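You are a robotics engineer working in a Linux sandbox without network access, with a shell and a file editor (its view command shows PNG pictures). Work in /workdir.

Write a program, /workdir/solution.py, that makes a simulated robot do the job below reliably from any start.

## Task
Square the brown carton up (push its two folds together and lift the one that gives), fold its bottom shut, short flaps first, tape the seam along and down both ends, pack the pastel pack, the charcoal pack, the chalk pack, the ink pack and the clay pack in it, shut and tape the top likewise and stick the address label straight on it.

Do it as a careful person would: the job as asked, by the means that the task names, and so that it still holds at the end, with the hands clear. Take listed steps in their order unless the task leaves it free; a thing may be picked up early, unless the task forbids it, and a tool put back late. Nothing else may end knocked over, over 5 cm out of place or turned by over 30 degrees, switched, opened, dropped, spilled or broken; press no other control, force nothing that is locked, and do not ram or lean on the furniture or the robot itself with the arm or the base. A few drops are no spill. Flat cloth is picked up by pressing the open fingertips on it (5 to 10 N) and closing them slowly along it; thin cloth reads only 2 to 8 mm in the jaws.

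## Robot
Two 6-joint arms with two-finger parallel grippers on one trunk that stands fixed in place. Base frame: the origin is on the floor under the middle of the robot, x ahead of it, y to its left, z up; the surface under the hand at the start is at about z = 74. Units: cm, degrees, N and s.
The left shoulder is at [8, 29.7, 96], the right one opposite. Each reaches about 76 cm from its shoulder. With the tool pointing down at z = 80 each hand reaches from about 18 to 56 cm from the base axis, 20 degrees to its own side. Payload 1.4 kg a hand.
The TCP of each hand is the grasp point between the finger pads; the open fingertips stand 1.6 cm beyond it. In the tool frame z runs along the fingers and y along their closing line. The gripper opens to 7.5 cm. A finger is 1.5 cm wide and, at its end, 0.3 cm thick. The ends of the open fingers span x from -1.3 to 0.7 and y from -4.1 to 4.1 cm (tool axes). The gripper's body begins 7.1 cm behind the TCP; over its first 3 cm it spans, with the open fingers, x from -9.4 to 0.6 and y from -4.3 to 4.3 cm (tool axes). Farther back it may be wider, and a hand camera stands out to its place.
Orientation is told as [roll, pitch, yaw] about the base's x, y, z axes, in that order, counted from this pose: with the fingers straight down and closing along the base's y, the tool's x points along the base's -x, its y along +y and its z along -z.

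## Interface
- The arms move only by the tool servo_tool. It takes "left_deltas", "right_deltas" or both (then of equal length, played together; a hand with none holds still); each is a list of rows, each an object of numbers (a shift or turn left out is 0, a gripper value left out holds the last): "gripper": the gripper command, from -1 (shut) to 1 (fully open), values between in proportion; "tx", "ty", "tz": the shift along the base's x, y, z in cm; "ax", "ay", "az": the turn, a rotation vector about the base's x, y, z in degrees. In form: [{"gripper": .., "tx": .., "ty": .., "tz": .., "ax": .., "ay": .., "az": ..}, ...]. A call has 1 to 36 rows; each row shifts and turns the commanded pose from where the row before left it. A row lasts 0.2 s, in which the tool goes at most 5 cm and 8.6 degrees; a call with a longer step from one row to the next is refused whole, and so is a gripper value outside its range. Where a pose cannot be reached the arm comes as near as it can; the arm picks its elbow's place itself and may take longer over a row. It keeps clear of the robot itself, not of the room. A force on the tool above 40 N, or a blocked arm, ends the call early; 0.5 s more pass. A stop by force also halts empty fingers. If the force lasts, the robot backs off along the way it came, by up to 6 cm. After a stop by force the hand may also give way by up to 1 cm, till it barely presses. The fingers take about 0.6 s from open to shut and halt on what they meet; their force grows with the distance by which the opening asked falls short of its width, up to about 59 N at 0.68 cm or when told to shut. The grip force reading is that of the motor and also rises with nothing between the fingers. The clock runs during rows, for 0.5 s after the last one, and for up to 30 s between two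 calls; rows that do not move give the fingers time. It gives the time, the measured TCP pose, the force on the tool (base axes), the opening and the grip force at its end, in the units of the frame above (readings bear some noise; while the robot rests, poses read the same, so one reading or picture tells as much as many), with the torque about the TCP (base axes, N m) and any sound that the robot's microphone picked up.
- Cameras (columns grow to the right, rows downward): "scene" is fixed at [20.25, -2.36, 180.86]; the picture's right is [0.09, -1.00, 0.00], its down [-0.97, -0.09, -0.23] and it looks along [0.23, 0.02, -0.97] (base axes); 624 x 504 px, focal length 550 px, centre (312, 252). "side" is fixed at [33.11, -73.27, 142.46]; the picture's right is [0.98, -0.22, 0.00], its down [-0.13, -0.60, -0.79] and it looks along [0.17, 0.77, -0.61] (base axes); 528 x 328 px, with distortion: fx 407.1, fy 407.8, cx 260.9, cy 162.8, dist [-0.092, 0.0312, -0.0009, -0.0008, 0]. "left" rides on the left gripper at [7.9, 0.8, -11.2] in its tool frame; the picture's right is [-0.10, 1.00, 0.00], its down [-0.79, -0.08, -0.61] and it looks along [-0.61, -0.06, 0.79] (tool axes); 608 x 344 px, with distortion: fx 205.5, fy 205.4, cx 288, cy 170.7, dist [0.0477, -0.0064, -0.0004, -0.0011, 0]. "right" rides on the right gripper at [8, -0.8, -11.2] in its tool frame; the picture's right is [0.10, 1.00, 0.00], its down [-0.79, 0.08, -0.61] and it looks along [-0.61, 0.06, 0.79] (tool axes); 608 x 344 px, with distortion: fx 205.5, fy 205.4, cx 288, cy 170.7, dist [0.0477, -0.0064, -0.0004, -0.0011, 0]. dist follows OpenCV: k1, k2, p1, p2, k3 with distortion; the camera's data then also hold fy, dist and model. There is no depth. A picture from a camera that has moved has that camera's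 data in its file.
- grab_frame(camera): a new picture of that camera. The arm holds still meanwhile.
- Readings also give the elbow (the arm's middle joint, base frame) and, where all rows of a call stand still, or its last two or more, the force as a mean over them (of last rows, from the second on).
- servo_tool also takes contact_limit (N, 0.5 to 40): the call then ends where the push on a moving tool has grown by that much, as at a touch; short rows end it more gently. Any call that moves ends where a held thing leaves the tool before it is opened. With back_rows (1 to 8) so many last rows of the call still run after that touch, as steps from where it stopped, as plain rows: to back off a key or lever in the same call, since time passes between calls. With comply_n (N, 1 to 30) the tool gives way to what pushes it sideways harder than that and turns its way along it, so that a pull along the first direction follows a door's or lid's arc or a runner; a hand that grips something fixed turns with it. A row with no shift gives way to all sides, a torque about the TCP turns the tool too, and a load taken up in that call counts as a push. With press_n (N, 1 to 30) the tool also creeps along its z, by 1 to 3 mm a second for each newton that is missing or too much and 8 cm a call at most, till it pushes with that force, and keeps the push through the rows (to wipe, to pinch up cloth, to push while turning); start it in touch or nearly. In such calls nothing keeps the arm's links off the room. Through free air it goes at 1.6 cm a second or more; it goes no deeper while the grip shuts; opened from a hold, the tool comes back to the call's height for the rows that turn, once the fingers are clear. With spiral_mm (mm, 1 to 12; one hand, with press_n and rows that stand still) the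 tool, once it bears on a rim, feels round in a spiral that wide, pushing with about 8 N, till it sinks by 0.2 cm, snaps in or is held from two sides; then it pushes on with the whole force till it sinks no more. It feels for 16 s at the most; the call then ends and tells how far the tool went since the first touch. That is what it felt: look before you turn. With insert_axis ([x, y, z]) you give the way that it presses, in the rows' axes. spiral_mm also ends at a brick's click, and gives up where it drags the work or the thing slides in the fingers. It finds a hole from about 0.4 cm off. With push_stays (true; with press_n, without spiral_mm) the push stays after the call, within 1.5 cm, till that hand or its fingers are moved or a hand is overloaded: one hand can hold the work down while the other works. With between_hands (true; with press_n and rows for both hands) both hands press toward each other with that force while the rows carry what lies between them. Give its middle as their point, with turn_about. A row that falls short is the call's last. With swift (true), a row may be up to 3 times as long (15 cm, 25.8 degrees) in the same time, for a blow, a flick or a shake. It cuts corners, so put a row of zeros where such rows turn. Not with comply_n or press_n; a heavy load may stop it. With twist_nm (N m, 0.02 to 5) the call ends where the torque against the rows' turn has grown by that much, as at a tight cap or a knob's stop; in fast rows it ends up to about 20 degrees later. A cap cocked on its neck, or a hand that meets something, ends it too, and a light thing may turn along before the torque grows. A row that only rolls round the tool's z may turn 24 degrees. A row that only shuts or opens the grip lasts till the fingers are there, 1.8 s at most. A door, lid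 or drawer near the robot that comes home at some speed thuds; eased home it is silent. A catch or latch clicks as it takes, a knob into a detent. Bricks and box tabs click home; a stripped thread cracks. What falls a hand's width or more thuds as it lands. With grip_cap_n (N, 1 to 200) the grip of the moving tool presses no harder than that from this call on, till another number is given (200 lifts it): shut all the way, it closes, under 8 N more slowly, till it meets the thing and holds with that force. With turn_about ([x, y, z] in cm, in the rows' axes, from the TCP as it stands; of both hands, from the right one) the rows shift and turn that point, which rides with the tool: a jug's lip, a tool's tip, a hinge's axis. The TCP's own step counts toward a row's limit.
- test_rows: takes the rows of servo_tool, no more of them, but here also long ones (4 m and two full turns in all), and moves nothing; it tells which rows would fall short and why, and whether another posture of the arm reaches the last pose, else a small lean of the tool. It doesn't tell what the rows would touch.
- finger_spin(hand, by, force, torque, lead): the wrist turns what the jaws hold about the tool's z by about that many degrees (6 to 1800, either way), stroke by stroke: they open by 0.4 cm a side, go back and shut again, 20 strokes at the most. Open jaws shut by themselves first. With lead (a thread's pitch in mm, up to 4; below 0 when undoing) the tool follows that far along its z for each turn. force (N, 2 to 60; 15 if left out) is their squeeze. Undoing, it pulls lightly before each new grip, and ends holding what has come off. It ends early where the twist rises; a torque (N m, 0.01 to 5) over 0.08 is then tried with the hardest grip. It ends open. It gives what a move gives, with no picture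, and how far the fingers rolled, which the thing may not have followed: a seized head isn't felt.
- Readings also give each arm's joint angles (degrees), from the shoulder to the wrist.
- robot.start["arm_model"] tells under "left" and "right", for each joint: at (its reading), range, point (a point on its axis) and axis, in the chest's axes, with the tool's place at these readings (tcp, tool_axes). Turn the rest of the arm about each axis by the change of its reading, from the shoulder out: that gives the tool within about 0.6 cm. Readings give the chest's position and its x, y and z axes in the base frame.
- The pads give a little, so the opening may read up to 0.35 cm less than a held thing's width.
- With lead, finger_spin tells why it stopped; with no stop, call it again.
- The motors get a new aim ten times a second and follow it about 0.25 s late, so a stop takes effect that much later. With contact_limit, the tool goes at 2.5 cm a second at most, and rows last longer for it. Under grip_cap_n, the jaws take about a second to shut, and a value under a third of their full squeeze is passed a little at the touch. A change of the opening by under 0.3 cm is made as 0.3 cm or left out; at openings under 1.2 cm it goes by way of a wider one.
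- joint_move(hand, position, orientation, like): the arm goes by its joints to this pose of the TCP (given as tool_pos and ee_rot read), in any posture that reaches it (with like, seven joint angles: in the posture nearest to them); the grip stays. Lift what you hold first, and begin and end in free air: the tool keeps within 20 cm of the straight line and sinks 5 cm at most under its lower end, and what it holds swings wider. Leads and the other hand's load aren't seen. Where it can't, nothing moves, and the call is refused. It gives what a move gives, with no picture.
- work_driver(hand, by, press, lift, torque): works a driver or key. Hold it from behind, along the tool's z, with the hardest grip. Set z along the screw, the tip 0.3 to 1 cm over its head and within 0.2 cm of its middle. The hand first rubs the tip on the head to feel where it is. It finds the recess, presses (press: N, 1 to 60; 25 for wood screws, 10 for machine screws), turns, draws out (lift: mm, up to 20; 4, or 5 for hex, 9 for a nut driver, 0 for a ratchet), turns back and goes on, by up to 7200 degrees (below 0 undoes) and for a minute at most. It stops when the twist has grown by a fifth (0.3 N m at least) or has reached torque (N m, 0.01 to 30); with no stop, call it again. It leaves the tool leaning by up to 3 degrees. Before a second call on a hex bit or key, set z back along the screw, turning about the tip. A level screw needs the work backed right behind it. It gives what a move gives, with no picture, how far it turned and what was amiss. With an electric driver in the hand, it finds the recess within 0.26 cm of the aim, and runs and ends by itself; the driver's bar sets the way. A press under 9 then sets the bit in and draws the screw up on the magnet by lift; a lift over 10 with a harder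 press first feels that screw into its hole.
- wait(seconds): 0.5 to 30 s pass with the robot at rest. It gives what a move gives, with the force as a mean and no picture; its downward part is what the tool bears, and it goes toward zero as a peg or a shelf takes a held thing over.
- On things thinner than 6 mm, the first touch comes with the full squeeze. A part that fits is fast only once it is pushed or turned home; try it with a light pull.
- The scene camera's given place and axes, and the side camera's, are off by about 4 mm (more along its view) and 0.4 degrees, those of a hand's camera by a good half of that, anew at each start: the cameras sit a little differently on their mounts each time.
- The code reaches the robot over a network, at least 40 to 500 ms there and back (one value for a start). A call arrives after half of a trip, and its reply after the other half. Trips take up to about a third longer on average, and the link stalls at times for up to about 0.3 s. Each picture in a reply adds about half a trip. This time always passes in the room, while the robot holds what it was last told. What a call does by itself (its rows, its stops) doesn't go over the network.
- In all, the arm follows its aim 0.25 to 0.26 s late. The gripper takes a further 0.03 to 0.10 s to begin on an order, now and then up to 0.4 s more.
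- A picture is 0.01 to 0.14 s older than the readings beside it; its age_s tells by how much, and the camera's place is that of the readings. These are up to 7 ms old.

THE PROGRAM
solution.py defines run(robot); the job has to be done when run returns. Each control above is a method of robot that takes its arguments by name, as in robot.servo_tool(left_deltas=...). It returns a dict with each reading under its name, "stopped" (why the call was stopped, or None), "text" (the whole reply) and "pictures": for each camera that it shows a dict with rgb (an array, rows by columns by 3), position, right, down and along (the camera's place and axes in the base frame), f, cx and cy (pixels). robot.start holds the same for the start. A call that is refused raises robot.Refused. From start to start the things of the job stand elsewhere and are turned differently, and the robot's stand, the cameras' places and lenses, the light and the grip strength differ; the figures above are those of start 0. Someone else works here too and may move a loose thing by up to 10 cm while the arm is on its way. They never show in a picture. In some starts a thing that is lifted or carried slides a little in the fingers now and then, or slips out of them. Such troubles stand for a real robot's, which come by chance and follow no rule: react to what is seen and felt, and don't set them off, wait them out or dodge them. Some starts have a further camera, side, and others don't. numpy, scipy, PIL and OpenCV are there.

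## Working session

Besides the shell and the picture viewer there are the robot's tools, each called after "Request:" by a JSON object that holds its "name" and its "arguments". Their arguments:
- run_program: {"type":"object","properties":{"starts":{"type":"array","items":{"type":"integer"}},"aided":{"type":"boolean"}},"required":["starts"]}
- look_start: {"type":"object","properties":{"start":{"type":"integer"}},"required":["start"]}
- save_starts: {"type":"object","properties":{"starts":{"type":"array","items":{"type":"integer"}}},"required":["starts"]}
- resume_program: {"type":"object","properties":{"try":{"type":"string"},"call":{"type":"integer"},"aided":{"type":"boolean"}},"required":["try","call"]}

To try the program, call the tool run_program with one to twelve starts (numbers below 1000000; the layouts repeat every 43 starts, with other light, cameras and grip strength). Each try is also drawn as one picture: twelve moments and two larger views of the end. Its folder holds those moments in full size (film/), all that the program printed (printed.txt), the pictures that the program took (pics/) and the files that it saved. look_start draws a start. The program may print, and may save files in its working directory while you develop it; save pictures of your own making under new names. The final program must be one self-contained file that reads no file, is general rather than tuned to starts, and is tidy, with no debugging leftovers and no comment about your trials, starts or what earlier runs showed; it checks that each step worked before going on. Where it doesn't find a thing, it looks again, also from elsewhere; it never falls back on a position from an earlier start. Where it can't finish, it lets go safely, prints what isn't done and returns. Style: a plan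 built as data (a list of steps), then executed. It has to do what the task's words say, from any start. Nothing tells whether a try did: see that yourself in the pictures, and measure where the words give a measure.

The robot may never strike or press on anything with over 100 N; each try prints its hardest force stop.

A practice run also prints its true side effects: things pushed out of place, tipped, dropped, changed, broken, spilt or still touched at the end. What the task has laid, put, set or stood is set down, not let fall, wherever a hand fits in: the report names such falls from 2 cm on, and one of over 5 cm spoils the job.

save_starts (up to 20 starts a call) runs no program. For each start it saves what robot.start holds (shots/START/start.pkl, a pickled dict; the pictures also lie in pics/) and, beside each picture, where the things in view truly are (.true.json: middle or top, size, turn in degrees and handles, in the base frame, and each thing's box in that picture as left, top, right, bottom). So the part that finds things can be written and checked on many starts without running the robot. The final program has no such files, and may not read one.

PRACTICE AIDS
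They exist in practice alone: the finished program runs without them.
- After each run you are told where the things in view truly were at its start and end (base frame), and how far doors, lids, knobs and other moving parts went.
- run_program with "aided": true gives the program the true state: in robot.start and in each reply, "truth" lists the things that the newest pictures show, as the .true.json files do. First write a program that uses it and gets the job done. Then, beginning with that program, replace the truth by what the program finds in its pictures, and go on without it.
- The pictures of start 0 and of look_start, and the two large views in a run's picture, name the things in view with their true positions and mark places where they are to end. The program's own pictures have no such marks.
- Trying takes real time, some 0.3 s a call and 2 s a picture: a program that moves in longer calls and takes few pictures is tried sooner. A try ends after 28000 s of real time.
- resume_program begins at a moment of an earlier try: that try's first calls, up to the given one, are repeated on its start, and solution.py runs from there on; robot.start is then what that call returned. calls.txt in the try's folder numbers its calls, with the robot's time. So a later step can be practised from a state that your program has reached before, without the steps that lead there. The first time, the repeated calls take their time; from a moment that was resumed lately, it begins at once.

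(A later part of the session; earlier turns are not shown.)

```bash
cd /workdir; cat parts/p7*
```

```text
# ---------------------------------------------------------------- the tape gun; a grasp is the hand's pose in the gun's axes

PLAIN = (vec(1.5, 0, -0.8), DOWN)
REVERSED = (vec(5, 0, -0.8), turn(Y, -25) @ np.diag([1.0, -1.0, -1.0]))
LEG_CONTRAST, SEAM_CONTRAST = 0.17, 0.07
GUN_BALLS = np.array([(*ROLL, 5.5), (23.3, -3, 1.3, 1.8), (23.3, -3, -1.3, 1.8), (19.5, 0, 0, 2.7)] + [(x, 0, 0, 1.5) for x in (-5, -2, 1, 4)])


def gun_grip(place, grasp, up=0):
    return compose((at_height(place, GUN_Z + up), turn(Z, place[2])), grasp)


def in_hand(grasp, points):
    return (points - grasp[0]) @ grasp[1]


def carrying(pose, grasp, weight=4.5, force=0 * Z):
    """The aim that makes up for the gun's weight and pushes its roller with a force."""
    loads = ((GUN_WEIGHT_AT, weight * Z), (ROLLER, force))
    q = sum(inverse("right", *pushing("right", pose, in_hand(grasp, spot), load))[0] for spot, load in loads) - inverse("right", *pose)[0]
    return forward("right", np.clip(q, JOINT_LOW + 1, JOINT_HIGH - 1))[:2]


def gun_room(job, place, grasp):
    return job.room("right", [gun_grip(place, grasp, up) for up in (0, 8)], 6, ("table", "gun"))


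def take_gun(job, grasp):
    for _ in range(3):
        known = job.places["gun"]
        job.travel("right", gun_grip(known, grasp, 6), width=6, hold=2)
        if not job.seek(job.view("right"), "gun"):
            job.seek(job.view(), "gun")
        if norm((job.places["gun"] - known)[:2]) < 2.5:
            break
    over, pose = (gun_grip(job.places["gun"], grasp, up) for up in (4, 0))
    if margin("right", over, pose) < 0:
        over, pose = (gun_grip((*job.places["gun"][:2], known[2]), grasp, up) for up in (4, 0))
    job.line("right", over, hold=1)
    job.settle("right", over[0], 0.3, 1)
    job.shift("right", -4 * Z, speed=1.5, hold=1)
    job.settle("right", pose[0], 0.25)
    job.grip("right", 0, grip_cap_n=200)
    dbg(job, "gun taken", job.width("right"), "truth")
    if not 1.7 < job.width("right") < 2.7:
        raise Failed("the fingers missed the gun's handle")
    job.forget("gun")
    job.places.setdefault("gun home", job.places["gun"])
    job.grasp = grasp
    job.hold("right", "gun", np.c_[in_hand(grasp, GUN_BALLS[:, :3]), GUN_BALLS[:, 3]])
    job.line("right", *[carrying(shifted(pose, up * Z), grasp) for up in (2.5, 7)], speed=1.5)
    dbg(job, "lifted", "gun")


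def put_gun(job, place):
    job.travel("right", carrying(gun_grip(place, job.grasp, 7), job.grasp))
    job.line("right", carrying(gun_grip(place, job.grasp, 2.5), job.grasp), speed=1.5)
    job.line("right", gun_grip(place, job.grasp, 0.2), speed=0.6, hold=1)
    job.grip("right", 6)
    job.hold("right", None)
    job.note("gun", place)
    job.line("right", gun_grip(place, job.grasp, 7))


def choose_gun_place(job):
    """A place beside the work where the gun lies turned so far that the hand can take it either way round."""
    def cost(place):
        centres = on(place, GUN_BALLS[:, :3], GUN_Z)
        gap = min((block_distance(job.solids[name], centres) - GUN_BALLS[:, 3]).min() for name in ("cloth", "feeder"))
        gap = min(gap, (norm(centres[:, :2] - job.work) - GUN_BALLS[:, 3]).min() - 16, centres[0, 0] - job.front - 4, place[0] - job.front,
                  *[(block_distance(solid, centres) - GUN_BALLS[:, 3]).min() - 2.5 for solid in in_the_way])
        return 0.1 * norm((place - job.places["gun"]) * (1, 1, 0.3)) + 3 * max(0, 3 - gap)

    def strain(place):
        rooms = [gun_room(job, place, grasp) for grasp in (PLAIN, REVERSED)]
        return sum(0.5 * max(0, 14 - joints) + 3 * max(0, 1.5 - gap) for joints, gap in rooms)

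    flat = choose_flat_place(job, "gun")
    in_the_way = (job.solids["carton"], standing(flat, (37.5, 25, 1.2)), standing(flat, (41, 14, 6)), block(lying_spot(job) - 6 * Y, (12.5, 12, 16)))
    return cheapest([vec(x, y, yaw) for x in range(20, 54, 2) for y in range(-52, -24, 2) for yaw in range(25, 95, 7)], cost, strain)


def fetch_gun(job, grasp):
    """Takes the gun. Where it lies wrongly for this grasp, it is first laid at its rest with the other one."""
    place, spare = job.find("gun"), PLAIN if grasp is REVERSED else REVERSED
    if gun_room(job, place, grasp)[0] < 0 < gun_room(job, place, spare)[0]:
        take_gun(job, spare)
        put_gun(job, job.places["gun rest"])
    take_gun(job, grasp)


def turn_gun(job):
    """Lays the gun so that the hand can take it the way that taping needs."""
    job.places["gun rest"] = choose_gun_place(job)
    fetch_gun(job, PLAIN)
    put_gun(job, job.places["gun rest"])


def return_gun(job):
    home = job.places["gun home"]
    fetch_gun(job, PLAIN)
    put_gun(job, home)
    job.park("right")
    error = job.find("gun") - home
    if norm(error[:2]) > 3 or abs(wrap(error[2])) > 15:
        raise Failed("the gun is not back at its place")


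def seam_pose(job, up, s=7.8):
    along = axes(job.places["carton"])[0]
    return placing(FACE, at_height(job.places["carton"], job.crease + LID + up) + s * along, frame(-sin(40) * along - cos(40) * Z, along))


def hold_seam(job):
    """Presses both long flaps flat with the open fingers of the left hand."""
    for _ in range(3):
        job.travel("left", seam_pose(job, 8), width=OPEN, hold=1)
        if not job.moved("carton"):
            break
    if astray(job.places["carton"][:3], vec(*job.work, TAPING_YAW)) > 2.2:
        raise Failed("the carton has been moved")
    job.line("left", seam_pose(job, 4.5), hold=1)
    job.settle("left", seam_pose(job, 4.5)[0])
    correction, force = 0 * Z, 10 if job.flaps["near"] == 90 else 17
    for up, share, width in ((3, 0.3, OPEN), (2, 0.55, OPEN), (1, 0.77, OPEN), (0.3, 1, OPEN), (0, 1, 6.2), (0, 1, 5)):
        job.line("left", pushing("left", shifted(seam_pose(job, up), correction), FACE, -share * force * Z), width=width, speed=1)
        error = job.pose("left")[0] - seam_pose(job, up)[0]
        correction -= 0.6 * error * (1, 1, 0)
        dbg(job, "seam", error @ np.array([*axes(job.places["carton"]), Z]).T, "truth")
        if norm(error[:2]) > 3 or up + error[2] < -1.5:
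            raise Failed("the fingers slid off the long flaps")
    gap = on(job.places["carton"], [(s, b, LID) for s in (-3.4, 0) for b in (-4.5, 4.5)], job.crease)
    inside, count = job.view().share([gap], "mat", "green", "blue", "red")
    dbg(job, "lid", 100 * inside, count)
    if error[2] > 1.5 or count > 200 and inside > 0.15:
        raise Failed("a long flap stayed open", back=2)


def find_held_gun(view, gun, along, across):
    """How far across the roller is seen from where a pose of the gun puts it."""
    def placed(values, points):
        return gun[0] + gun[1] @ ROLL + values[0] * along + values[1] * across + (points - ROLL) @ (turn(along, values[2]) @ gun[1]).T

    face = 2.5 * np.sign((view.origin - gun[0]) @ gun[1][:, 2])
    hub, roll, roller = disc(ROLL, 3.6, face, face), disc(ROLL, 5.3, -2.4, 2.4), disc(ROLLER, 1.2, face, face)
    layers = [(lambda values: [placed(values, hub)], view.weights(-1, red=1)),
              (lambda values: [placed(values, roll)], view.weights(red=0.5, orange=1, yellow=1, mat=-1)),
              (lambda values: [placed(values, roller)], view.weights(-1, dark=1, grey=0.5, orange=0))]
    best = view.fit(layers, [(s, b, 0) for s in (-2, 0, 2) for b in (-2, 0, 2)], (1, 1, 3), lambda values: 2 * values[2] ** 2)
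    share, count = view.share([placed(best, roll)], "red", "orange", "yellow")
    dbg(view, best, share, count)
    return (placed(best, ROLLER) - placed(0 * best, ROLLER)) @ across if share > 0.4 and count > 250 else None


class Roller:
    """Guides the gun's roller in the plane of the seam: s along it from the carton's middle, up from the lid.

    The gun's weight makes it hang towards the robot: by the lag, which the joints read, and by an offset, which they do not.
    """

    def __init__(self, job):
        self.job, self.lag, self.offset = job, 0, -0.7
        self.origin = at_height(job.places["carton"], job.crease + LID)
        self.along, self.across = axes(job.places["carton"])

    def sight(self, trust):
        """Looks how far to the side the gun hangs in the hand, and tells whether it was seen."""
        seen = find_held_gun(self.job.view(), compose(self.job.pose("right"), undo(REVERSED)), self.along, self.across)
        dbg(self.job, "sight", seen, self.offset)
        if seen is not None:
            self.offset += trust * (np.clip(seen, -3.5, 2) - self.offset)
        return seen is not None

    def aim(self, s, up, tilt, ahead=0, lift=0):
        point = self.origin + s * self.along + up * Z + (0.6 * self.lag - self.offset) * self.across
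        gun = placing(ROLLER, point, frame(-self.across, -cos(tilt) * self.along - sin(tilt) * Z))
        return carrying(compose(gun, REVERSED), REVERSED, 2.5, ahead * self.along + lift * Z)

    def go(self, *steps, speed=0.8):
        """Goes through steps of (s, up, the gun's tilt, force ahead, force up), and tells where the roller is."""
        self.job.line("right", *[self.aim(*step) for step in steps], speed=speed, spin=4)
        at = self.job.spot("right", in_hand(REVERSED, ROLLER)) - self.origin
        dbg(self.job, "roller", vec(*steps[-1]), vec(at @ self.along, at[2], at @ self.across), self.lag, None, "roller")
        if abs(at @ self.along - steps[-1][0]) < 2:
            self.lag = np.clip(0.6 * self.lag - self.offset - at @ self.across, -4, 4)
        return at @ self.along, at[2]


def tape_up_first_end(job, roller):
    """Rolls up the far end wall and over its edge. Where no tape is heard to run, it starts again a little to one side."""
    job.travel("right", roller.aim(-17, 6, 45), hold=2)
    if not roller.sight(0.8) and not roller.sight(0.8):
        raise Failed("the gun is not seen in the hand")
    roller.go((-16.5, 3, 60), (-16, -2.5, 76), speed=2)
    low = -8.7 - roller.go((-15.7, -2.5, 76))[1]
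    job.sounds = ""
    for roller.offset, last in zip(roller.offset + vec(0, -1.3, 1.3, 0), (False, False, False, True)):
        roller.go((-15.7, -2.5, 76), (-15.5, low, 76))
        wall, up = roller.go((-12.6, low, 76, 3), (-12.6, low, 76, 7))
        for height in np.arange(up + 2, 5, 1.2):
            s, up = roller.go((wall, height, np.interp(up, (-4, 0), (76, 71)), 6 if up < -1.5 else 4.5, 3))
            if s > wall + 1 or not last and up > -1.8 and "rip" not in job.sounds:
                break
        if s > wall + 1:
            break
    roller.go((wall + 2, 1.7, 69), (wall + 2, 1.2, 69, 0, -5))
    for s in np.linspace(wall + 2, -4.6, 4)[1:]:
        if roller.go((s, 1.2, 69, 0.5, -5))[0] < s - 3:
            raise Failed("the roller did not get over the first edge")


def anchor_pose(job, up, aside=4.2):
    return placing(TIP, on(job.places["carton"], (-3, -aside, 0.4 + up), job.crease + LID), leaning(268, 62, 0))


def tape_down_second_end(job, roller):
    job.line("left", seam_pose(job, 0.5, 9.3), seam_pose(job, 3, 11), seam_pose(job, 4, 15), speed=1.5)
    job.shift("left", vec(3, 14, 0))
    for s in (-1, 2.5, 6):
        roller.go((s, 1.2, 60 - 2 * s, 0.5, -5))
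        roller.sight(0.4)
    job.travel("left", anchor_pose(job, 3), width=3, hold=1)
    job.settle("left", anchor_pose(job, 3)[0], 0.3, 1)
    job.line("left", anchor_pose(job, 0), pushing("left", anchor_pose(job, 0), TIP, -18 * Z), speed=0.9)
    edge, level = roller.go((7, 1.2, 38, 0, -5))
    for goal in np.arange(7.8, 17, 0.8):
        s, up = roller.go((goal, 1.2, 38, 0, -5))
        if up < level - 1:
            break
        edge = s
    for up in (-0.7, 0, 0.7):
        if roller.go((edge + 1.6, level + up, 38))[1] > level - 2.8:
            break
    for up, force in ((-2.1, 4), (-2.1, 9), (-3.5, 10), (-5.2, 10), (-6.8, 10)):
        if roller.go((edge + 0.9, level + up, 38, -force))[1] > level - 0.8:
            raise Failed("the roller slipped back over the edge")
    roller.go((edge + 0.9, -5.5, 55, -7))
    roller.go((edge + 2.5, -5, 57))
    dbg(job, "cut", "truth")
    job.line("left", anchor_pose(job, 0), anchor_pose(job, 3, 7.5), speed=2)
    dbg(job, "anchor off", "truth")
    job.travel("left", ASIDE)
    dbg(job, "aside", "truth")
    roller.go((edge + 3, 4, 50), (edge - 3, 8, 45), speed=2)
    dbg(job, "gun off", "truth")


def tape(job):
    steer(job, TAPING_YAW + 2)
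    fetch_gun(job, REVERSED)
    job.find("carton")
    hold_seam(job)
    flaps, job.flaps = job.flaps, dict.fromkeys(FLAPS, 90)
    job.note("carton", job.places["carton"])
    job.moved("carton")
    roller = Roller(job)
    try:
        tape_up_first_end(job, roller)
    except Failed:
        job.flaps = flaps
        raise
    tape_down_second_end(job, roller)
    put_gun(job, job.places["gun rest"])
    job.find("carton")


def contrast(view, centre, along, across):
    """How much more orange, and how much glossier, a spot is than the card on both sides of it; nothing is known of a hidden spot."""
    tones = []
    for aside in (0, -5, 5):
        seen = view.outline([centre + aside * across + np.array([(0.6 * a * along + b * across) for a in (-1, 1) for b in (-1, 1)])]) > 0
        seen &= view.colours != HIDDEN
        tones.append(np.log(np.median(view.rgb[seen], 0) + 4) if seen.sum() > 5 else np.full(3, np.nan))
    red, _, blue = tones[0] - (tones[1] + tones[2]) / 2
    return red - blue, red


def tape_leg(job, hand):
    """The contrasts down a hand's end of the carton, seen with that hand's camera."""
    place = job.places["carton"]
    along, across = axes(place)
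    job.travel(hand, Clamp(job, job.crease + 2, 56, 0, 0).pose(hand, place, 4), width=0, hold=1)
    view, edge = job.view(hand), at_height(place, job.crease + LID) + SIDE[hand] * HALF_LONG * along
    dbg(job, hand, vec(*[100 * max(contrast(view, edge - down * Z, Z, across)) for down in range(1, 10)]).round())
    return vec(*[contrast(view, edge - down * Z, Z, across) for down in (1.5, 2.6, 3.7)])


def check_tape(job, yaw):
    """Turns the carton to the hands, and looks down both its ends and along the seam."""
    steer(job, yaw)
    bare = {f"{hand} end": tape_leg(job, hand).max(1) < LEG_CONTRAST for hand in SIDE}
    view, (along, across), top = job.view(), axes(job.places["carton"]), at_height(job.places["carton"], job.crease + LID)
    bare["seam"] = np.max([contrast(view, top + s * along, along, across) for s in range(-9, 10, 2)], 1) < SEAM_CONTRAST
    dbg(job, "tape", 100 * np.max([contrast(view, top + s * along, along, across) for s in range(-9, 10, 2)], 1))
    if bare["seam"].sum() > 6:
        job.flaps.update(near=53, far=53)
    for name, spots in bare.items():
        if spots.any():
            raise Failed(f"the tape does not cover the {name}", back=1)
```

```bash
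cd /workdir; cat parts/p4*; cat parts/p3*
```

```text
# ---------------------------------------------------------------- looking round

TIP = vec(0, 0, 1.6)
PARKED = {"left": (vec(11, 11, 99), turn(Z, -80) @ DOWN), "right": (vec(11, -47, 99), turn(Z, -80) @ DOWN)}
ASIDE = (vec(30, 28, 97), turn(Z, -40) @ DOWN)
# Joint angles, the same for both arms: high ones to search from, and unlike ones that show how far the joints are off.
LOOKOUTS = np.array([(0, 0, 82, 86, 90, 0), (25, 12, 72, 84, 90, -5), (15, -18, 100, 84, 90, 35)])
POSTURES = np.array([(-7, 41, 75, 75, 38, 0), (8, 17, 103, 34, 62, 67), (43, 24, 84, 55, 72, 89), (55, 25, 92, 68, 117, 41),
                     (20, 7, 117, 46, 91, 37), (34, -4, 134, 25, 113, -20), (29, 12, 112, 65, 95, -75), (21, 31, 77, 61, 91, -35)])
LASTING_ERRORS, PASSING_ERRORS = vec(1.5, 1.5, 1.5, 4, 2.5, 3, 2, 1.2, 0.8), vec(0.25, 0.25, 0.25, 0.6, 0.6, 0.5, 0.1, 0.1, 0.1)


def leaning(towards, lean, roll=0):
    """Tool axes with the fingers leant from straight down towards a heading; unrolled, the camera is underneath."""
    return turn(Z, towards) @ turn(Y, -lean) @ DOWN @ turn(Z, roll)


def margin(hand, *poses):
    return inverse(hand, *stacked(poses))[1].min()


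def footprint(place, size, z=TABLE + 1):
    """Points that cover a thing's outline at a height."""
    return on(place, [(x * size[0], y * size[1], 0) for x in np.linspace(-0.5, 0.5, 5) for y in (-0.5, 0, 0.5)], z)


class Job(Rig):
    """The robot with what it knows of the things."""

    def __init__(self, robot):
        super().__init__(robot)
        self.front, self.work, self.pack_taken_at, self.loosened, self.places = None, None, None, False, {}
        self.crease, self.flaps, self.anchors, self.grasp, self.skew = BOTTOM_UP, dict.fromkeys(FLAPS, 0), set(), None, 0
        self.failures, self.off_across = 0, 0
        self.solids["wall"] = block((50, 47, 110), (90, 5, 60))
        self.solids["things"] = block((60, 0, TABLE), (45, 70, 8))

    def picture(self, camera):
        return self.call("grab_frame", camera=camera)["pictures"][camera]

    def view(self, camera="scene"):
        picture = self.picture(camera)
        return View(picture, self, compose(self.pose(camera), undo(self.read_pose(camera))) if camera in SIDE else UNMOVED)

    def views(self, name):
        """Looks at a thing: first as the arms are, then with them out of the way, then from elsewhere."""
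        yield self.view()
        self.park(*[hand for hand in SIDE if not self.held[hand]])
        yield self.view()
        if "side" in self.robot.start["pictures"]:
            yield self.view("side")
        hand = "right" if name in ("gun", "label") else "left"
        for q in LOOKOUTS:
            if not self.held[hand] and self.clearance(hand, q) > 2:
                self.travel(hand, forward(hand, q)[:2], hold=2)
                yield self.view(hand)

    def park(self, *hands):
        for hand in hands:
            if norm(self.aim[hand][0] - PARKED[hand][0]) > 3:
                self.travel(hand, PARKED[hand])

    def room(self, hand, poses, width=0, ignore=()):
        """The least joint margin and the least gap of an arm at these poses."""
        q, margins = inverse(hand, *stacked(poses))
        return margins.min(), self.clearance(hand, q, width, ignore, other=False).min() if margins.min() > 0 else 0

    def gap(self, points, *ignore):
        return min(block_distance(solid, points).min() for name, solid in self.solids.items() if not name.startswith(("table", *ignore)))

    def note(self, name, place):
        """Keeps a thing's place, and its bulk as something to keep clear of."""
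        self.places[name] = place
        if name in PACKS:
            self.solids[name] = standing(place, PACKS[name][1])
        elif name == "flat":
            self.solids["carton"] = standing(place, (37.5, 25, 1.2))
        elif name == "tube":
            self.solids["carton"] = standing(place, (23.5, 25, 15.8))
        elif name == "carton":
            self.solids["carton"] = standing(place, (22.8, 15.8, self.crease + LID - TABLE + max(FLAP * cos(min(self.flaps.values())), 1.2)))
        elif name == "label":
            self.solids["feeder"] = standing((*on(place, (2.6, 0, 0))[:2], place[2]), (12, 12, LABEL_Z - TABLE))
        elif name == "gun":
            self.solids["gun handle"] = standing((*on(place, (1, 0, 0))[:2], place[2]), (14, 2.4, 4.5))
            for yaw in (0, 60, 120):
                self.solids[f"gun roll {yaw}"] = standing((*on(place, ROLL)[:2], yaw), (9.8, 5.6, 5.6))
            self.solids["gun nose"] = standing((*on(place, (21, -2, 0))[:2], place[2]), (7.5, 5.5, 5.8))

    def forget(self, name):
        self.solids = {key: solid for key, solid in self.solids.items() if not key.startswith(name)}

    def on_table(self, spot):
        return self.front < spot[0] < self.front + 55 and -25 < spot[1] < 55 and all(
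            block_distance(self.solids[name], at_height(spot, TABLE + 2)) > -1 for name in ("wall", "board", "carton") if name in self.solids)

    def seek(self, view, name):
        """Looks for a thing in one picture, and notes it. Tells whether it was seen."""
        if name in PACKS:
            view.blank(*[(centre, rotation, half + 0.8) for key, (centre, rotation, half) in self.solids.items() if key.startswith(("feeder", "gun"))])
            place = find_pack(view, name, self.on_table)
        elif name == "tube":
            place = find_brown(view, tube_shape, self.places[name], 0.5)
            place = place if place is not None and abs(place[3] - 90) < 25 else None
        elif name == "carton":
            place = find_brown(view, lambda values: carton_shape(values, self.crease, self.flaps), self.places[name])
        elif name == "label":
            place = find_label(view, least=0.88 - 0.15 * self.failures)
        else:
            place = {"flat": find_flat, "gun": find_gun}[name](view, self.places.get(name))
        dbg(self, "seek", name, place)
        if place is not None:
            self.note(name, place)
        return place is not None

    def find(self, name):
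        if not any(self.seek(view, name) for view in self.views(name)):
            raise Failed(f"the {name} is nowhere to be seen")
        return self.places[name]

    def seek_near(self, name):
        """Looks at a pack with the left hand's camera, else from elsewhere. Tells how far it is from where it was."""
        known, here = self.places[name], self.aim["left"]
        place = find_pack(self.view("left"), name, lambda spot: around(known, 18)(spot) and self.on_table(spot))
        dbg(self, "seek near", name, place)
        if place is None:
            self.park("left")
            place = self.find(name)
            self.travel("left", here, hold=1)
        self.note(name, place)
        return norm((place - known)[:2])

    def moved(self, name, by=1.5):
        """Looks again as the arms are, and tells whether a thing is no longer where it was."""
        known = self.places[name]
        return self.seek(self.view(), name) and max(norm(self.places[name][:2] - known[:2]), abs(self.places[name][2] - known[2]) / 5) > by


class Sighting:
    """A hand camera's picture, which tells how far the outlines of things on the mat lie from where they should."""

    def __init__(self, hand, pose, view):
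        self.hand, self.view, self.q = hand, view, inverse(hand, *pose)[0]
        self.mount = compose(undo(pose), (view.origin, view.axes))
        mat, hidden = (view.colours == COLOURS.index("mat")).astype(np.uint8), view.colours == HIDDEN
        mat = cv2.morphologyEx(cv2.morphologyEx(mat, cv2.MORPH_OPEN, np.ones((3, 3))), cv2.MORPH_CLOSE, np.ones((3, 3)))
        hidden[[0, -1]] = hidden[:, [0, -1]] = True
        mat = mat[tuple(distance_transform_edt(hidden, return_indices=True)[1])] > 0
        self.inside = cv2.GaussianBlur(np.where(mat, distance_transform_edt(mat) - 0.5, 0.5 - distance_transform_edt(~mat)), (0, 0), 1)
        self.free = distance_transform_edt(~hidden)

    def sample(self, image, points, errors):
        """A picture's values at points, for an arm with these errors."""
        self.view.origin, self.view.axes = compose(truly(self.hand, self.q, errors), self.mount)
        return map_coordinates(image, self.view.project(points).T[::-1], order=1, mode="nearest")

    def misses(self, solids, errors):
        """How far inside the mat the solids' outlines lie, in pixels, and how that grows with each error."""
        parts = [corners(solid) for solid in solids]
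        points = np.vstack([np.linspace(part[i], part[i ^ bit], int(norm(part[i] - part[i ^ bit]) / 1.2) + 2)[1:-1]
                            for part in parts for i in range(8) for bit in (1, 2, 4) if i & bit])
        points = points[(self.sample(self.free, points, errors) > 3) & (self.view.depth(points) > 3)]
        points = points[self.sample(cv2.distanceTransform(self.view.outline(parts), cv2.DIST_L2, 3), points, errors) < 1.1]
        slopes = [self.sample(self.inside, points, errors + step) - self.sample(self.inside, points, errors - step) for step in np.eye(9) / 10]
        return self.sample(self.inside, points, errors), 5 * np.array(slopes).T


def fit_errors(sightings, flat, packs):
    """How far an arm's joints and place are off, and the share of the outlines that then fits.

    Each posture has errors of its own besides, from play and sag.
    """
    spread = np.r_[LASTING_ERRORS, np.tile(PASSING_ERRORS, len(sightings))]
    values, pick = np.zeros(len(spread)), np.eye(len(spread)).reshape(-1, 9, len(spread))
    for scale in np.geomspace(40, 1, 24):
        normal, pull, fitting = np.diag(spread ** -2), -values / spread ** 2, []
        for each, mix in zip(sightings, pick[0] + pick[1:]):
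            misses, slopes = each.misses(flat + packs * int(scale < 6), mix @ values)
            weighted = (slopes @ mix).T / (1 + (misses / scale) ** 2) ** 2 / (2 * min(scale, 10)) ** 2
            normal, pull = normal + weighted @ slopes @ mix, pull - weighted @ misses
            fitting += list(abs(misses) < 2)
        values += np.linalg.solve(normal, pull)
    return values[:9], sum(fitting) / max(len(fitting), 200)


def calibrate(job, hand):
    """Looks at the things in several postures, and so learns where a hand truly is."""
    sightings = []
    for q in POSTURES:
        job.travel(hand, forward(hand, q)[:2], width=0, hold=2)
        picture = job.picture(hand)
        sightings.append(Sighting(hand, job.read_pose(hand), View(picture, job)))
    job.park(hand)
    errors, fitting = fit_errors(sightings, flat_panels(job.places["flat"]), [job.solids[name] for name in PACKS])
    dbg(job, "errors", errors, 100 * fitting)
    if job.moved("flat", 0.8) or fitting < 0.35:
        raise Failed(f"the {hand} hand's pictures do not agree with the scene camera's")
    job.errors[hand] = errors
    job.aim[hand] = job.corrected(hand, job.asked[hand])


def choose_work_place(job):
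    """The spot where the carton can turn freely, in good reach and with room for the gun's nose at its right end."""
    def cost(spot):
        outline = np.vstack([footprint((*spot, yaw), (22.8, 15.8)) for yaw in (90, 120, TAPING_YAW)])
        nose = on((*spot, TAPING_YAW), [(s, 0, 5) for s in (-14, -17)], TABLE)
        return (norm((spot - (40.5, 0)) * (1, 0.7)) + 4 * max(0, job.front + 9.5 - spot[0])
                + 4 * max(0, 2 - job.gap(outline, "carton", "body", "gun", *PACKS)) + 4 * max(0, 3 - job.gap(nose, "carton", "gun", *PACKS)))

    return min((vec(x, y) for x in np.arange(39, 44, 0.5) for y in np.arange(-2, 2.6, 0.5)), key=cost)


def survey(job):
    """Finds the room and all the things."""
    job.park(*SIDE)
    view = job.view()
    job.front, solids = find_room(view)
    job.solids.update(solids)
    for name in [name for name in ("flat", "label", "gun", *PACKS) if not job.seek(view, name)]:
        job.find(name)
    job.forget("things")
    job.work = choose_work_place(job)
    dbg(job, "work", job.work, job.front)

# ---------------------------------------------------------------- the things; a place is (x, y, yaw)

PACKS = {"pastel": ("orange", vec(8.5, 5.6, 2.4)), "charcoal": ("dark", vec(10, 4, 2.2)),
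         "chalk": ("green", vec(8.2, 5.2, 2.8)), "ink": ("blue", vec(6.2, 4.2, 4)), "clay": ("red", vec(7, 4.5, 2.4))}
LABEL, LABEL_Z = vec(11.4, 7.6, 0), 81.5
GUN_Z, ROLL, ROLLER, GUN_WEIGHT_AT = 76.9, vec(13, 2.6, 0), vec(23.5, -3.5, 0), vec(11, 1, 0)
HANDLE = block((0.3, 0, 0), (6.3, 1.15, 1.5))
HALF_LONG, HALF_SHORT, FLAP = 11.2, 7.7, 7.5
FLAPS = ("left", "right", "near", "far")
BOTTOM_UP, UPRIGHT, LID = 91.3, 83.9, 0.55  # the heights of the upper short flaps' creases, and of the shut lid over them


def on(place, local, z=0):
    """Points given in a place's own axes, their heights counted from z."""
    return vec(place[0], place[1], z) + np.asarray(local) @ turn(Z, place[2]).T


def standing(place, size, floor=TABLE):
    return block((place[0], place[1], floor + size[2] / 2), vec(*size) / 2, turn(Z, place[2]))


def disc(centre, radius, low, high):
    return np.array([centre + vec(radius * cos(a), radius * sin(a), z) for a in range(0, 360, 20) for z in (low, high)])


def flat_panels(place):
    panels = ((7.5, 22, 25.3, 0.2), (-11, 15, 24.5, 0.4), (11, 15, 24.5, 0.8), (-7.5, 22, 25.3, 1.1))
    return [block(on(place, (s, 0, up), TABLE), (long / 2, wide / 2, 0.18), turn(Z, place[2])) for s, long, wide, up in panels]


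def flat_shape(place):
    return [corners(panel) for panel in flat_panels(place)]


def gun_handle(place):
    return [on(place, corners(HANDLE), GUN_Z), on(place, disc(ROLL, 3.6, 2.7, 2.8), GUN_Z)]


def gun_roll(place):
    return [on(place, disc(ROLL, 5.3, -2.4, 2.4), GUN_Z)]


def label_shape(place, z=LABEL_Z):
    return [corners(standing(place, LABEL, z))]


def middle(points):
    return points[:, :2].mean(0)


def find_flat(view, near=None):
    """The place of the flat carton; its yaw runs along its length, to the left."""
    weights = view.weights(brown=1, mat=-1)
    spots = [near[:2]] if near is not None else [middle(p) for p in view.patches(TABLE, 60, "brown") if middle(p)[0] < 70]
    starts = [(x + dx, y + dy, yaw) for x, y in spots[:3] for dx in (-4, 0, 4) for dy in (-4, 0, 4) for yaw in range(50, 131, 10)]
    if starts:
        place = view.fit([(flat_shape, weights)], starts, (2, 2, 5))
        rim = on(place, [(21.5 * side, 4 * i, 1) for side in (-1, 1) for i in range(-2, 3)]
                 + [(5 * i, 15.5 * side, 1) for side in (-1, 1) for i in range(-3, 4)], TABLE)
        if view.share(flat_shape(place), "brown")[0] > 0.85 and np.mean(view.colour_at(rim) == "brown") < 0.2:
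            return place
    return None


def axes(place):
    """The ways along the carton to its left end, and across it away from the robot."""
    return turn(Z, place[2]) @ X, turn(Z, place[2]) @ -Y


def tube_shape(place):
    """The walls of the squared carton that lies on a long side; a fourth value is the angle at its corners."""
    along, across = axes(place)
    foot = [at_height(place, TABLE) + side * HALF_LONG * along for side in (-1, 1)]
    ring = foot + [point + 2 * HALF_SHORT * (sin(place[3]) * Z + cos(place[3]) * along) for point in foot[::-1]]
    return [np.array([point + end * across for point in (ring[i - 1], ring[i]) for end in (-12.4, 12.4)]) for i in range(4)]


def carton_shape(place, crease, flaps):
    """The standing carton with its flaps folded by these angles; a fourth value is the angle at its corners."""
    a, b = turn(Z, place[2] + (90 - place[3]) / 2) @ X * HALF_LONG, turn(Z, place[2] + (90 + place[3]) / 2) @ X * HALF_SHORT
    parts, floor = [], []
    for out, edge, angle in zip((a, -a, b, -b), (b, b, a, a), (flaps[name] for name in FLAPS)):
        rim = at_height(place, crease + 0.2) + out + np.array([edge, -edge])
        inward = -unit(out - edge * (out @ edge) / (edge @ edge))
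        floor.append(rim - (crease + 0.2 - TABLE) * Z)
        parts += [np.vstack([rim, floor[-1]]), np.vstack([rim, rim + FLAP * (cos(angle) * Z + sin(angle) * inward)])]
    return parts + [np.vstack(floor)] * (crease == UPRIGHT)


def find_brown(view, shape, near, slack=4):
    """The place and corner angle with which a shape of the carton fits the picture."""
    weights = view.weights(brown=1, orange=0.5, mat=-1)
    expected, scale = np.r_[near[:3], 90], vec(1, 1, 4, slack)
    far = [middle(patch) for patch in view.patches(TABLE + 10, 80, "brown", "orange") if norm(middle(patch) - near[:2]) < 25]
    for starts in ([expected + (x, y, yaw, 0) for x in (-2, 0, 2) for y in (-2, 0, 2) for yaw in (-10, 0, 10)],
                   [(x, y, near[2] + yaw, 90) for x, y in far[:2] for yaw in range(-90, 90, 15)]):
        if starts:
            place = view.fit([(shape, weights)], starts, (1, 1, 4, 4), lambda values: 4 * np.abs((values - expected) / scale).sum())
            bare, count = view.share(shape(place), "mat")
            brown = view.share(shape(place), "brown", "orange")[0]
            if bare < 0.06 and brown > 0.55 and count > 0.15 * view.outline(shape(place)).sum():
                return place
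    return None


def find_pack(view, name, likely, floor=TABLE):
    """The place of a pack that lies flat at a height, at a spot that is likely."""
    colour, size = PACKS[name]

    def shape(place, grown=0):
        return [corners(standing(place, size + (grown, grown, 0), floor))]

    def band(place):
        return [on(place, size * [(x, y, 1) for x in (0.14, 0.42) for y in (-0.46, 0.46)], floor)]

    body = view.weights(-1, **{"grey": 0.3, "white": 0.3, "brown": -0.7, colour: 1})
    layers = [(shape, 1.3 * body), (lambda place: shape(place, 1.6), -0.3 * body), (band, view.weights(white=0.7, **{colour: -0.7}))]
    best, best_mark = None, 0.55
    for x, y in [spot for spot in view.spots(floor + size[2], 4, colour) if likely(spot)][:8]:
        starts = [(x + d * cos(yaw), y + d * sin(yaw), yaw) for yaw in range(0, 360, 20) for d in (0, 1.5, 3)]
        place = view.fit(layers, starts, (1, 1, 8))
        (own, count), (wide, wide_count) = (view.share(shape(place, grown), colour, "white", "grey") for grown in (0, 2.4))
        spill = (wide * wide_count - own * count) / max(wide_count - count, 1)
        mark = min(own, 3 * view.share(shape(place), colour)[0], 0.2 + view.share(band(place), "white", "grey")[0],
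                   1.3 * count / max(view.outline(shape(place)).sum(), 1)) - 0.6 * max(spill - 0.25, 0)
        if mark > best_mark and all(likely(on(place, (side * size[0] / 2, 0, 0))[:2]) for side in (-1, 1)):
            best, best_mark = place, mark
    return best


def find_gun(view, near=None):
    """The place of the tape gun's handle; its yaw points to the nose."""
    layers = [(gun_handle, view.weights(-1, red=1)), (gun_roll, view.weights(-1, red=0.5, orange=1, yellow=0.5, brown=0.4))]
    spots = [middle(patch) for patch in view.patches(GUN_Z + 2, 8, "red")]
    starts = [(*(spot - turn(Z, yaw)[:2] @ part), yaw) for spot in spots for part in (0 * ROLL, ROLL) for yaw in range(-180, 180, 15)]
    starts = starts if near is None else [near] + [start for start in starts if norm(near[:2] - start[:2]) < 14]
    if starts:
        place = view.fit(layers, starts, (1, 1, 5))
        (red, count), (roll, _) = view.share(gun_handle(place)[:1], "red"), view.share(gun_roll(place), "red", "orange", "brown")
        if red > 0.7 and roll > 0.7 and count > 0.4 * view.outline(gun_handle(place)[:1]).sum() > 0:
            return place
    return None


def find_label(view, z=LABEL_Z, near=None, least=0.75):
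    """The place of the address label; its yaw runs along its length."""
    weights = view.weights(-1, white=1, grey=-0.2, dark=-0.5)
    best, best_mark = None, least
    for patch in view.patches(z, 25, "white"):
        x, y = middle(patch)
        if np.ptp(patch, axis=0).max() > 20 or (norm(near[:2] - (x, y)) > 14 if near is not None else not (45 < x < 95 and -45 < y < 5)):
            continue
        place = view.fit([(lambda p: label_shape(p, z), weights)], [(x, y, yaw) for yaw in range(-90, 90, 10)], (1, 1, 5))
        rim = on(place, [(x, y, 0) for x in range(-2, 7) for y in (-4.8, 4.8)], z)
        mark = view.share(label_shape(place, z), "white", "grey")[0] - np.mean(view.colour_at(rim) == "white")
        if mark > best_mark:
            best, best_mark = vec(place[0], place[1], wrap(place[2], 180)), mark
    return best


def find_room(view):
    """The table's front edge, and solids for the wall, its window sill, the board and the cloth."""
    patches = view.patches(TABLE, 40, "mat")
    if not patches:
        raise Failed("the table is not in view")
    mat = np.vstack([patch for patch in patches if abs(middle(patch)[1] - 5) < 50 and 15 < middle(patch)[0] < 95])
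    front, left = np.percentile(mat[:, 0], 0.3), np.percentile(mat[:, 1], 99.8)
    lines = np.arange(0, 31, 3)
    ends = np.array([np.max(mat[abs(mat[:, 1] - y) < 1, 0], initial=55) for y in lines])
    slope = np.median([(ends[j] - ends[i]) / (lines[j] - lines[i]) for j in range(len(lines)) for i in range(j)])
    board = (np.median(ends - slope * lines), 0, -np.degrees(np.arctan(np.clip(slope, -0.3, 0.3))))
    right = max([y for y in range(-20, 0) if view.colour_at(on(board, (3.5, y, 0), TABLE)) == "mat"], default=-20)
    solids = {"wall": block((50, max(left, 40) + 6, 110), (90, 5, 60)), "sill": block((front - 37.5, max(left, 40), 98), (40, 5, 3)),
              "board": block(on(board, (5, right + 30, 95)), (5, 30, 21), turn(Z, board[2]))}
    cloth = [patch for patch in view.patches(TABLE + 2, 25, "yellow") if middle(patch)[1] < -30]
    low, high = np.percentile(cloth[0], (0.5, 99.5), axis=0) if cloth else (vec(35, -70, 76), vec(65, -42, 76))
    solids["cloth"] = block((low + high) / 2, (high - low) / 2 + (0, 0, 3))
    return front, solids


def around(place, distance):
    return lambda spot: norm(spot - place[:2]) < distance
```

```bash
cd /workdir; for s in 62 63 65 68 72 74 75 76; do echo "== $s"; grep -E "roller|heard|Could not" runs/138_start$s/log.txt | cut -c1-150 | awk '/Could not/ {print; next} {print}' | grep -vE "^\s*$" > /tmp/r$s.txt; wc -l /tmp/r$s.txt; done; sed -n 1,75p /tmp/r63.txt
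```

```text
== 62
141 /tmp/r62.txt
== 63
146 /tmp/r63.txt
== 65
105 /tmp/r65.txt
== 68
153 /tmp/r68.txt
== 72
104 /tmp/r72.txt
== 74
108 /tmp/r74.txt
== 75
105 /tmp/r75.txt
== 76
102 /tmp/r76.txt
Could not lay the gun ready: the move was stopped: stopped in row 7 (right hand): the held thing left the tool; the commanded pose is now the measured
[297 t461] roller [-16.   -2.5  76. ] [-15.9  -3.3   1.2] 0 None | true [-15.1  -4.1  -0.5  77. ] F [-5.8 -1.6 -7.7]
[299 t462] roller [-15.7  -2.5  76. ] [-15.1  -3.3   1.4] 0.6 None | true [-14.8  -4.   -0.2  77.2] F [-5.8 -1.8 -7.4]
[301 t463] roller [-15.5  -5.4  76. ] [-14.6  -6.4   1.1] 0.8 None | true [-14.4  -7.   -0.6  78.5] F [ 2.1  0.3 -3.1]
[303 t467] roller [-12.6  -5.4  76.    7. ] [-12.   -8.    1.6] 1.3 None | true [-12.4  -8.7  -0.3  78.5] F [11.7 -2.5 -2.4]
[305 t468] roller [-12.  -6.  76.   6.   3.] [-12.2  -7.9   1.8] 1.0 None | true [-12.4  -8.6  -0.3  78.2] F [10.7 -1.3 -5.3]
[307 t469] roller [-12.   -4.8  76.    6.    3. ] [-12.2  -7.3   1.9] 0.7 None | true [-12.2  -8.   -0.1  78.5] F [ 6.9 -4.1 -6.5]
[309 t471] roller [-12.   -3.6  76.    6.    3. ] [-12.2  -5.1   2.5] 0.4 None | true [-12.7  -5.9   0.5  75.9] F [ 5.  -2.8 -6.6]
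   SOUND [310] heard: rip
[311 t472] roller [-12.   -2.4  76.    6.    3. ] [-12.2  -3.9   2.4] -0.4 None | true [-12.6  -4.6   0.6  76.1] F [ 4.8 -2.6 -6.9]
   SOUND [312] heard: rip
[313 t473] roller [-12.   -1.2  75.9   6.    3. ] [-12.2  -2.8   2.3] -0.8 None | true [-12.4  -3.6   0.4  76.1] F [ 5.7 -1.9 -6.5]
[315 t474] roller [-12.    0.   74.5   6.    3. ] [-12.1  -1.5   2.1] -0.9 None | true [-12.3  -2.2   0.1  75.6] F [ 5.9 -2.7 -6.9]
   SOUND [316] heard: rip
[317 t475] roller [-12.    1.2  72.9   6.    3. ] [-12.1  -0.2   2.4] -0.8 None | true [-12.3  -1.1   0.6  74.3] F [ 5.9 -2.1 -5.4]
[319 t476] roller [-12.    2.4  71.3   4.5   3. ] [-8.8  2.   3.2] -1.0 None | true [-7.9  1.2  2.2 76.4] F [ 0.5  0.8 -4.6]
   SOUND [320] heard: rip
[321 t479] roller [-10.    1.2  69.    0.   -5. ] [-9.4  1.7  2.2] -1.0 None | true [-9.4  1.2  0.6 69.8] F [0.8 0.7 5.9]
[323 t481] roller [-8.2  1.2 69.   0.5 -5. ] [-9.   1.7  2.2] -0.9 None | true [-9.1  1.2  0.6 68.1] F [3.3 1.3 5. ]
   SOUND [324] heard: rip
[325 t482] roller [-6.4  1.2 69.   0.5 -5. ] [-7.4  1.7  2.2] -0.9 None | true [-7.4  1.2  0.5 67.9] F [3.1 1.  5.7]
[327 t483] roller [-4.6  1.2 69.   0.5 -5. ] [-5.9  1.7  2.2] -0.8 None | true [-6.   1.2  0.6 67.1] F [2.5 1.5 4.2]
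   SOUND [330] heard: rip, rip
[331 t490] roller [-1.   1.2 62.   0.5 -5. ] [-1.3  1.7  2.4] -0.8 None | true [-1.4  1.1  0.9 61.7] F [2.1 1.4 4.1]
   SOUND [333] heard: rip
[334 t493] roller [ 2.5  1.2 55.   0.5 -5. ] [2.5 1.6 2.2] -1.0 None | true [ 2.3  1.1  0.7 54.9] F [1.5 1.7 4.4]
   SOUND [336] heard: rip
[337 t496] roller [ 6.   1.2 48.   0.5 -5. ] [6.  1.5 2. ] -0.9 None | true [ 5.6  1.1  0.6 47.4] F [1.4 1.6 3.9]
[343 t506] roller [ 7.   1.2 38.   0.  -5. ] [7.1 1.4 1.5] -0.8 None | true [ 6.7  1.1  0.1 37.9] F [ 1.1 -0.5  2.8]
[345 t507] roller [ 7.8  1.2 38.   0.  -5. ] [7.2 1.4 1.5] -0.1 None | true [ 6.9  1.1  0.1 36.7] F [ 1.1 -2.6  2.2]
   SOUND [346] heard: rip
[347 t509] roller [ 8.6  1.2 38.   0.  -5. ] [7.7 1.3 1.6] 0.3 None | true [ 7.3  1.1  0.1 36.1] F [ 1.5 -2.2  0.6]
[349 t510] roller [ 9.4  1.2 38.   0.  -5. ] [8.2 1.3 1.6] 0.5 None | true [ 7.8  1.1  0.1 35.5] F [ 1.5 -3.4  2. ]
[351 t511] roller [10.2  1.2 38.   0.  -5. ] [9.1 1.4 1.7] 0.5 None | true [ 8.5  1.1  0.2 34.7] F [ 0.1 -2.5  0.8]
   SOUND [352] heard: rip
[353 t512] roller [11.   1.2 38.   0.  -5. ] [9.8 1.3 1.7] 0.5 None | true [ 9.5  1.1  0.1 35.4] F [ 1.  -2.6  1.1]
[355 t513] roller [11.8  1.2 38.   0.  -5. ] [10.7  1.3  1.7] 0.5 None | true [10.3  1.1  0.4 35.3] F [ 0.2 -3.1  0.6]
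[357 t514] roller [12.6  1.2 38.   0.  -5. ] [13.9 -2.3  1.1] 0.5 None | true [13.7 -2.9  0.2 40. ] F [-0.1 -0.1 -3.7]
[359 t516] roller [12.3  0.7 38. ] [13.4 -1.3  2. ] 1.1 None | true [13.2 -1.8  1.3 38.2] F [ 0.7 -0.1 -3.2]
   SOUND [360] heard: rip
[361 t518] roller [11.6 -0.7 38.  -4. ] [12.4 -1.5  2.2] 0.5 None | true [12.6 -2.1  1.3 38. ] F [-4.8  4.2 -2.1]
[363 t519] roller [11.6 -0.7 38.  -9. ] [10.9 -1.6  1.5] -0.0 None | true [11.  -2.2  0.4 36.3] F [-4.6  5.5 -4. ]
[365 t520] roller [ 11.6  -2.1  38.  -10. ] [10.4 -2.2  1.1] 0.3 None | true [10.9 -2.8  0.3 36.6] F [-7.5  3.3 -1.6]
[367 t521] roller [ 11.6  -3.8  38.  -10. ] [10.4 -3.3  1.3] 0.9 None | true [10.7 -3.7  0.4 36.1] F [-7.2  2.7 -1.7]
   SOUND [368] heard: rip
[369 t523] roller [ 11.6  -5.4  38.  -10. ] [10.4 -4.9  1.5] 1.1 None | true [10.8 -5.4  0.5 36.1] F [-8.1  2.9 -1.6]
   SOUND [370] heard: snap
[371 t525] roller [11.6 -5.5 55.  -7. ] [ 7.9 -5.9  0.2] 1.0 None | true [ 8.1 -6.4 -1.1 47.8] F [-4.7  0.7 -4.3]
[373 t527] roller [13.2 -5.  57. ] [12.8 -7.1  1.5] 1.0 None | true [12.8 -7.9  0.  56.7] F [ 0.8 -0.5 -6.2]
[380 t536] roller [ 7.7  8.  45. ] [8.7 5.1 2.3] 1.0 None | true [13.3  4.8  2.6 46.4] F [-0.8 -0.9 -5.2]
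[820 t1138] roller [-16.   -2.5  76. ] [-15.3  -3.4   0.8] 0 None | true [-14.3  -3.9   0.8  77.3] F [-4.9 -1.8 -5.6]
[822 t1139] roller [-15.7  -2.5  76. ] [-14.7  -3.4   1.1] 0.8 None | true [-14.3  -3.7   1.1  77.2] F [-4.4 -2.3 -4.4]
[824 t1141] roller [-15.5  -5.3  76. ] [-14.4  -5.5   1.1] 0.9 None | true [-14.   -5.7   1.3  78.2] F [ 0.4 -0.6 -3.7]
   SOUND [825] heard: rip
[826 t1144] roller [-12.6  -5.3  76.    7. ] [-12.1  -7.4   1.4] 1.0 None | true [-12.5  -7.8   1.2  77. ] F [11.5 -1.  -4.6]
[828 t1146] roller [-12.1  -5.4  76.    6.    3. ] [-12.2  -6.2   2.3] 0.7 None | true [-12.3  -6.5   2.1  75.9] F [ 8.1 -2.5 -5.3]
[830 t1147] roller [-12.1  -4.2  76.    6.    3. ] [-12.3  -4.8   2.4] -0.3 None | true [-12.5  -5.1   2.3  74.9] F [ 8.  -1.  -4.9]
[832 t1148] roller [-12.1  -3.   76.    6.    3. ] [-12.3  -3.7   2.2] -1.0 None | true [-12.5  -4.1   2.1  74.6] F [ 5.6 -1.2 -6.5]
[834 t1149] roller [-12.1  -1.8  75.7   6.    3. ] [-12.3  -2.7   1.9] -1.2 None | true [-12.3  -3.    1.8  74.9] F [ 5.9 -1.7 -6.8]
[836 t1150] roller [-12.1  -0.6  74.4   6.    3. ] [-12.3  -1.4   1.8] -1.1 None | true [-12.3  -1.7   1.7  74.4] F [ 6.6 -2.8 -6.7]
[838 t1152] roller [-12.1   0.6  72.8   4.5   3. ] [-12.3  -0.1   2. ] -0.9 None | true [-12.2  -0.3   2.   72.9] F [ 4.8 -1.7 -6.7]
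[840 t1153] roller [-12.1   1.8  71.1   4.5   3. ] [-7.8  1.6  3. ] -1.0 None | true [-7.4  1.2  3.6 76.2] F [ 1.5  1.1 -3. ]
[842 t1156] roller [-10.1   1.2  69.    0.   -5. ] [-9.   1.3  1.6] -1.0 None | true [-8.7  1.1  1.9 70.6] F [1.4 0.6 5.8]
[844 t1157] roller [-8.3  1.2 69.   0.5 -5. ] [-8.4  1.3  1.7] -0.7 None | true [-8.1  1.2  1.8 68.9] F [2.7 1.  5. ]
[846 t1158] roller [-6.4  1.2 69.   0.5 -5. ] [-6.7  1.3  1.8] -0.6 None | true [-6.6  1.1  1.9 68.1] F [3.  0.3 2.9]
   SOUND [847] heard: snap
[848 t1160] roller [-4.6  1.2 69.   0.5 -5. ] [-4.9  1.3  1.8] -0.6 None | true [-4.9  1.1  1.9 68.1] F [3.4 0.8 3.3]
[852 t1167] roller [-1.   1.2 62.   0.5 -5. ] [-0.5  1.3  2.1] -0.6 None | true [-0.4  1.2  1.9 62.6] F [2.3 1.3 3. ]
[855 t1169] roller [ 2.5  1.2 55.   0.5 -5. ] [3.3 1.3 1.6] -0.9 None | true [ 3.2  1.1  1.4 55.6] F [1.5 2.5 3.1]
[858 t1172] roller [ 6.   1.2 48.   0.5 -5. ] [6.9 1.2 1.2] -0.9 None | true [ 6.8  1.   1.  48.9] F [1.3 2.5 2.7]
[864 t1182] roller [ 7.   1.2 38.   0.  -5. ] [7.7 1.1 1. ] -0.7 None | true [ 7.6  1.1  0.8 38.6] F [1.3 1.1 3. ]
[866 t1184] roller [ 7.8  1.2 38.   0.  -5. ] [8.1 1.1 0.9] -0.3 None | true [ 7.8  1.1  0.5 37.4] F [ 0.7 -1.2  2.3]
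[868 t1185] roller [ 8.6  1.2 38.   0.  -5. ] [8.5 1.1 0.9] 0.1 None | true [ 8.2  1.1  0.6 36.8] F [ 0.5 -2.2  1.5]
[870 t1186] roller [ 9.4  1.2 38.   0.  -5. ] [9.  1.1 0.9] 0.3 None | true [ 8.9  1.   0.7 36.6] F [ 0.8 -2.8  0.7]
[872 t1187] roller [10.2  1.2 38.   0.  -5. ] [9.7 1.1 0.9] 0.4 None | true [ 9.4  1.1  0.6 36. ] F [ 0.2 -2.4  0.2]
```

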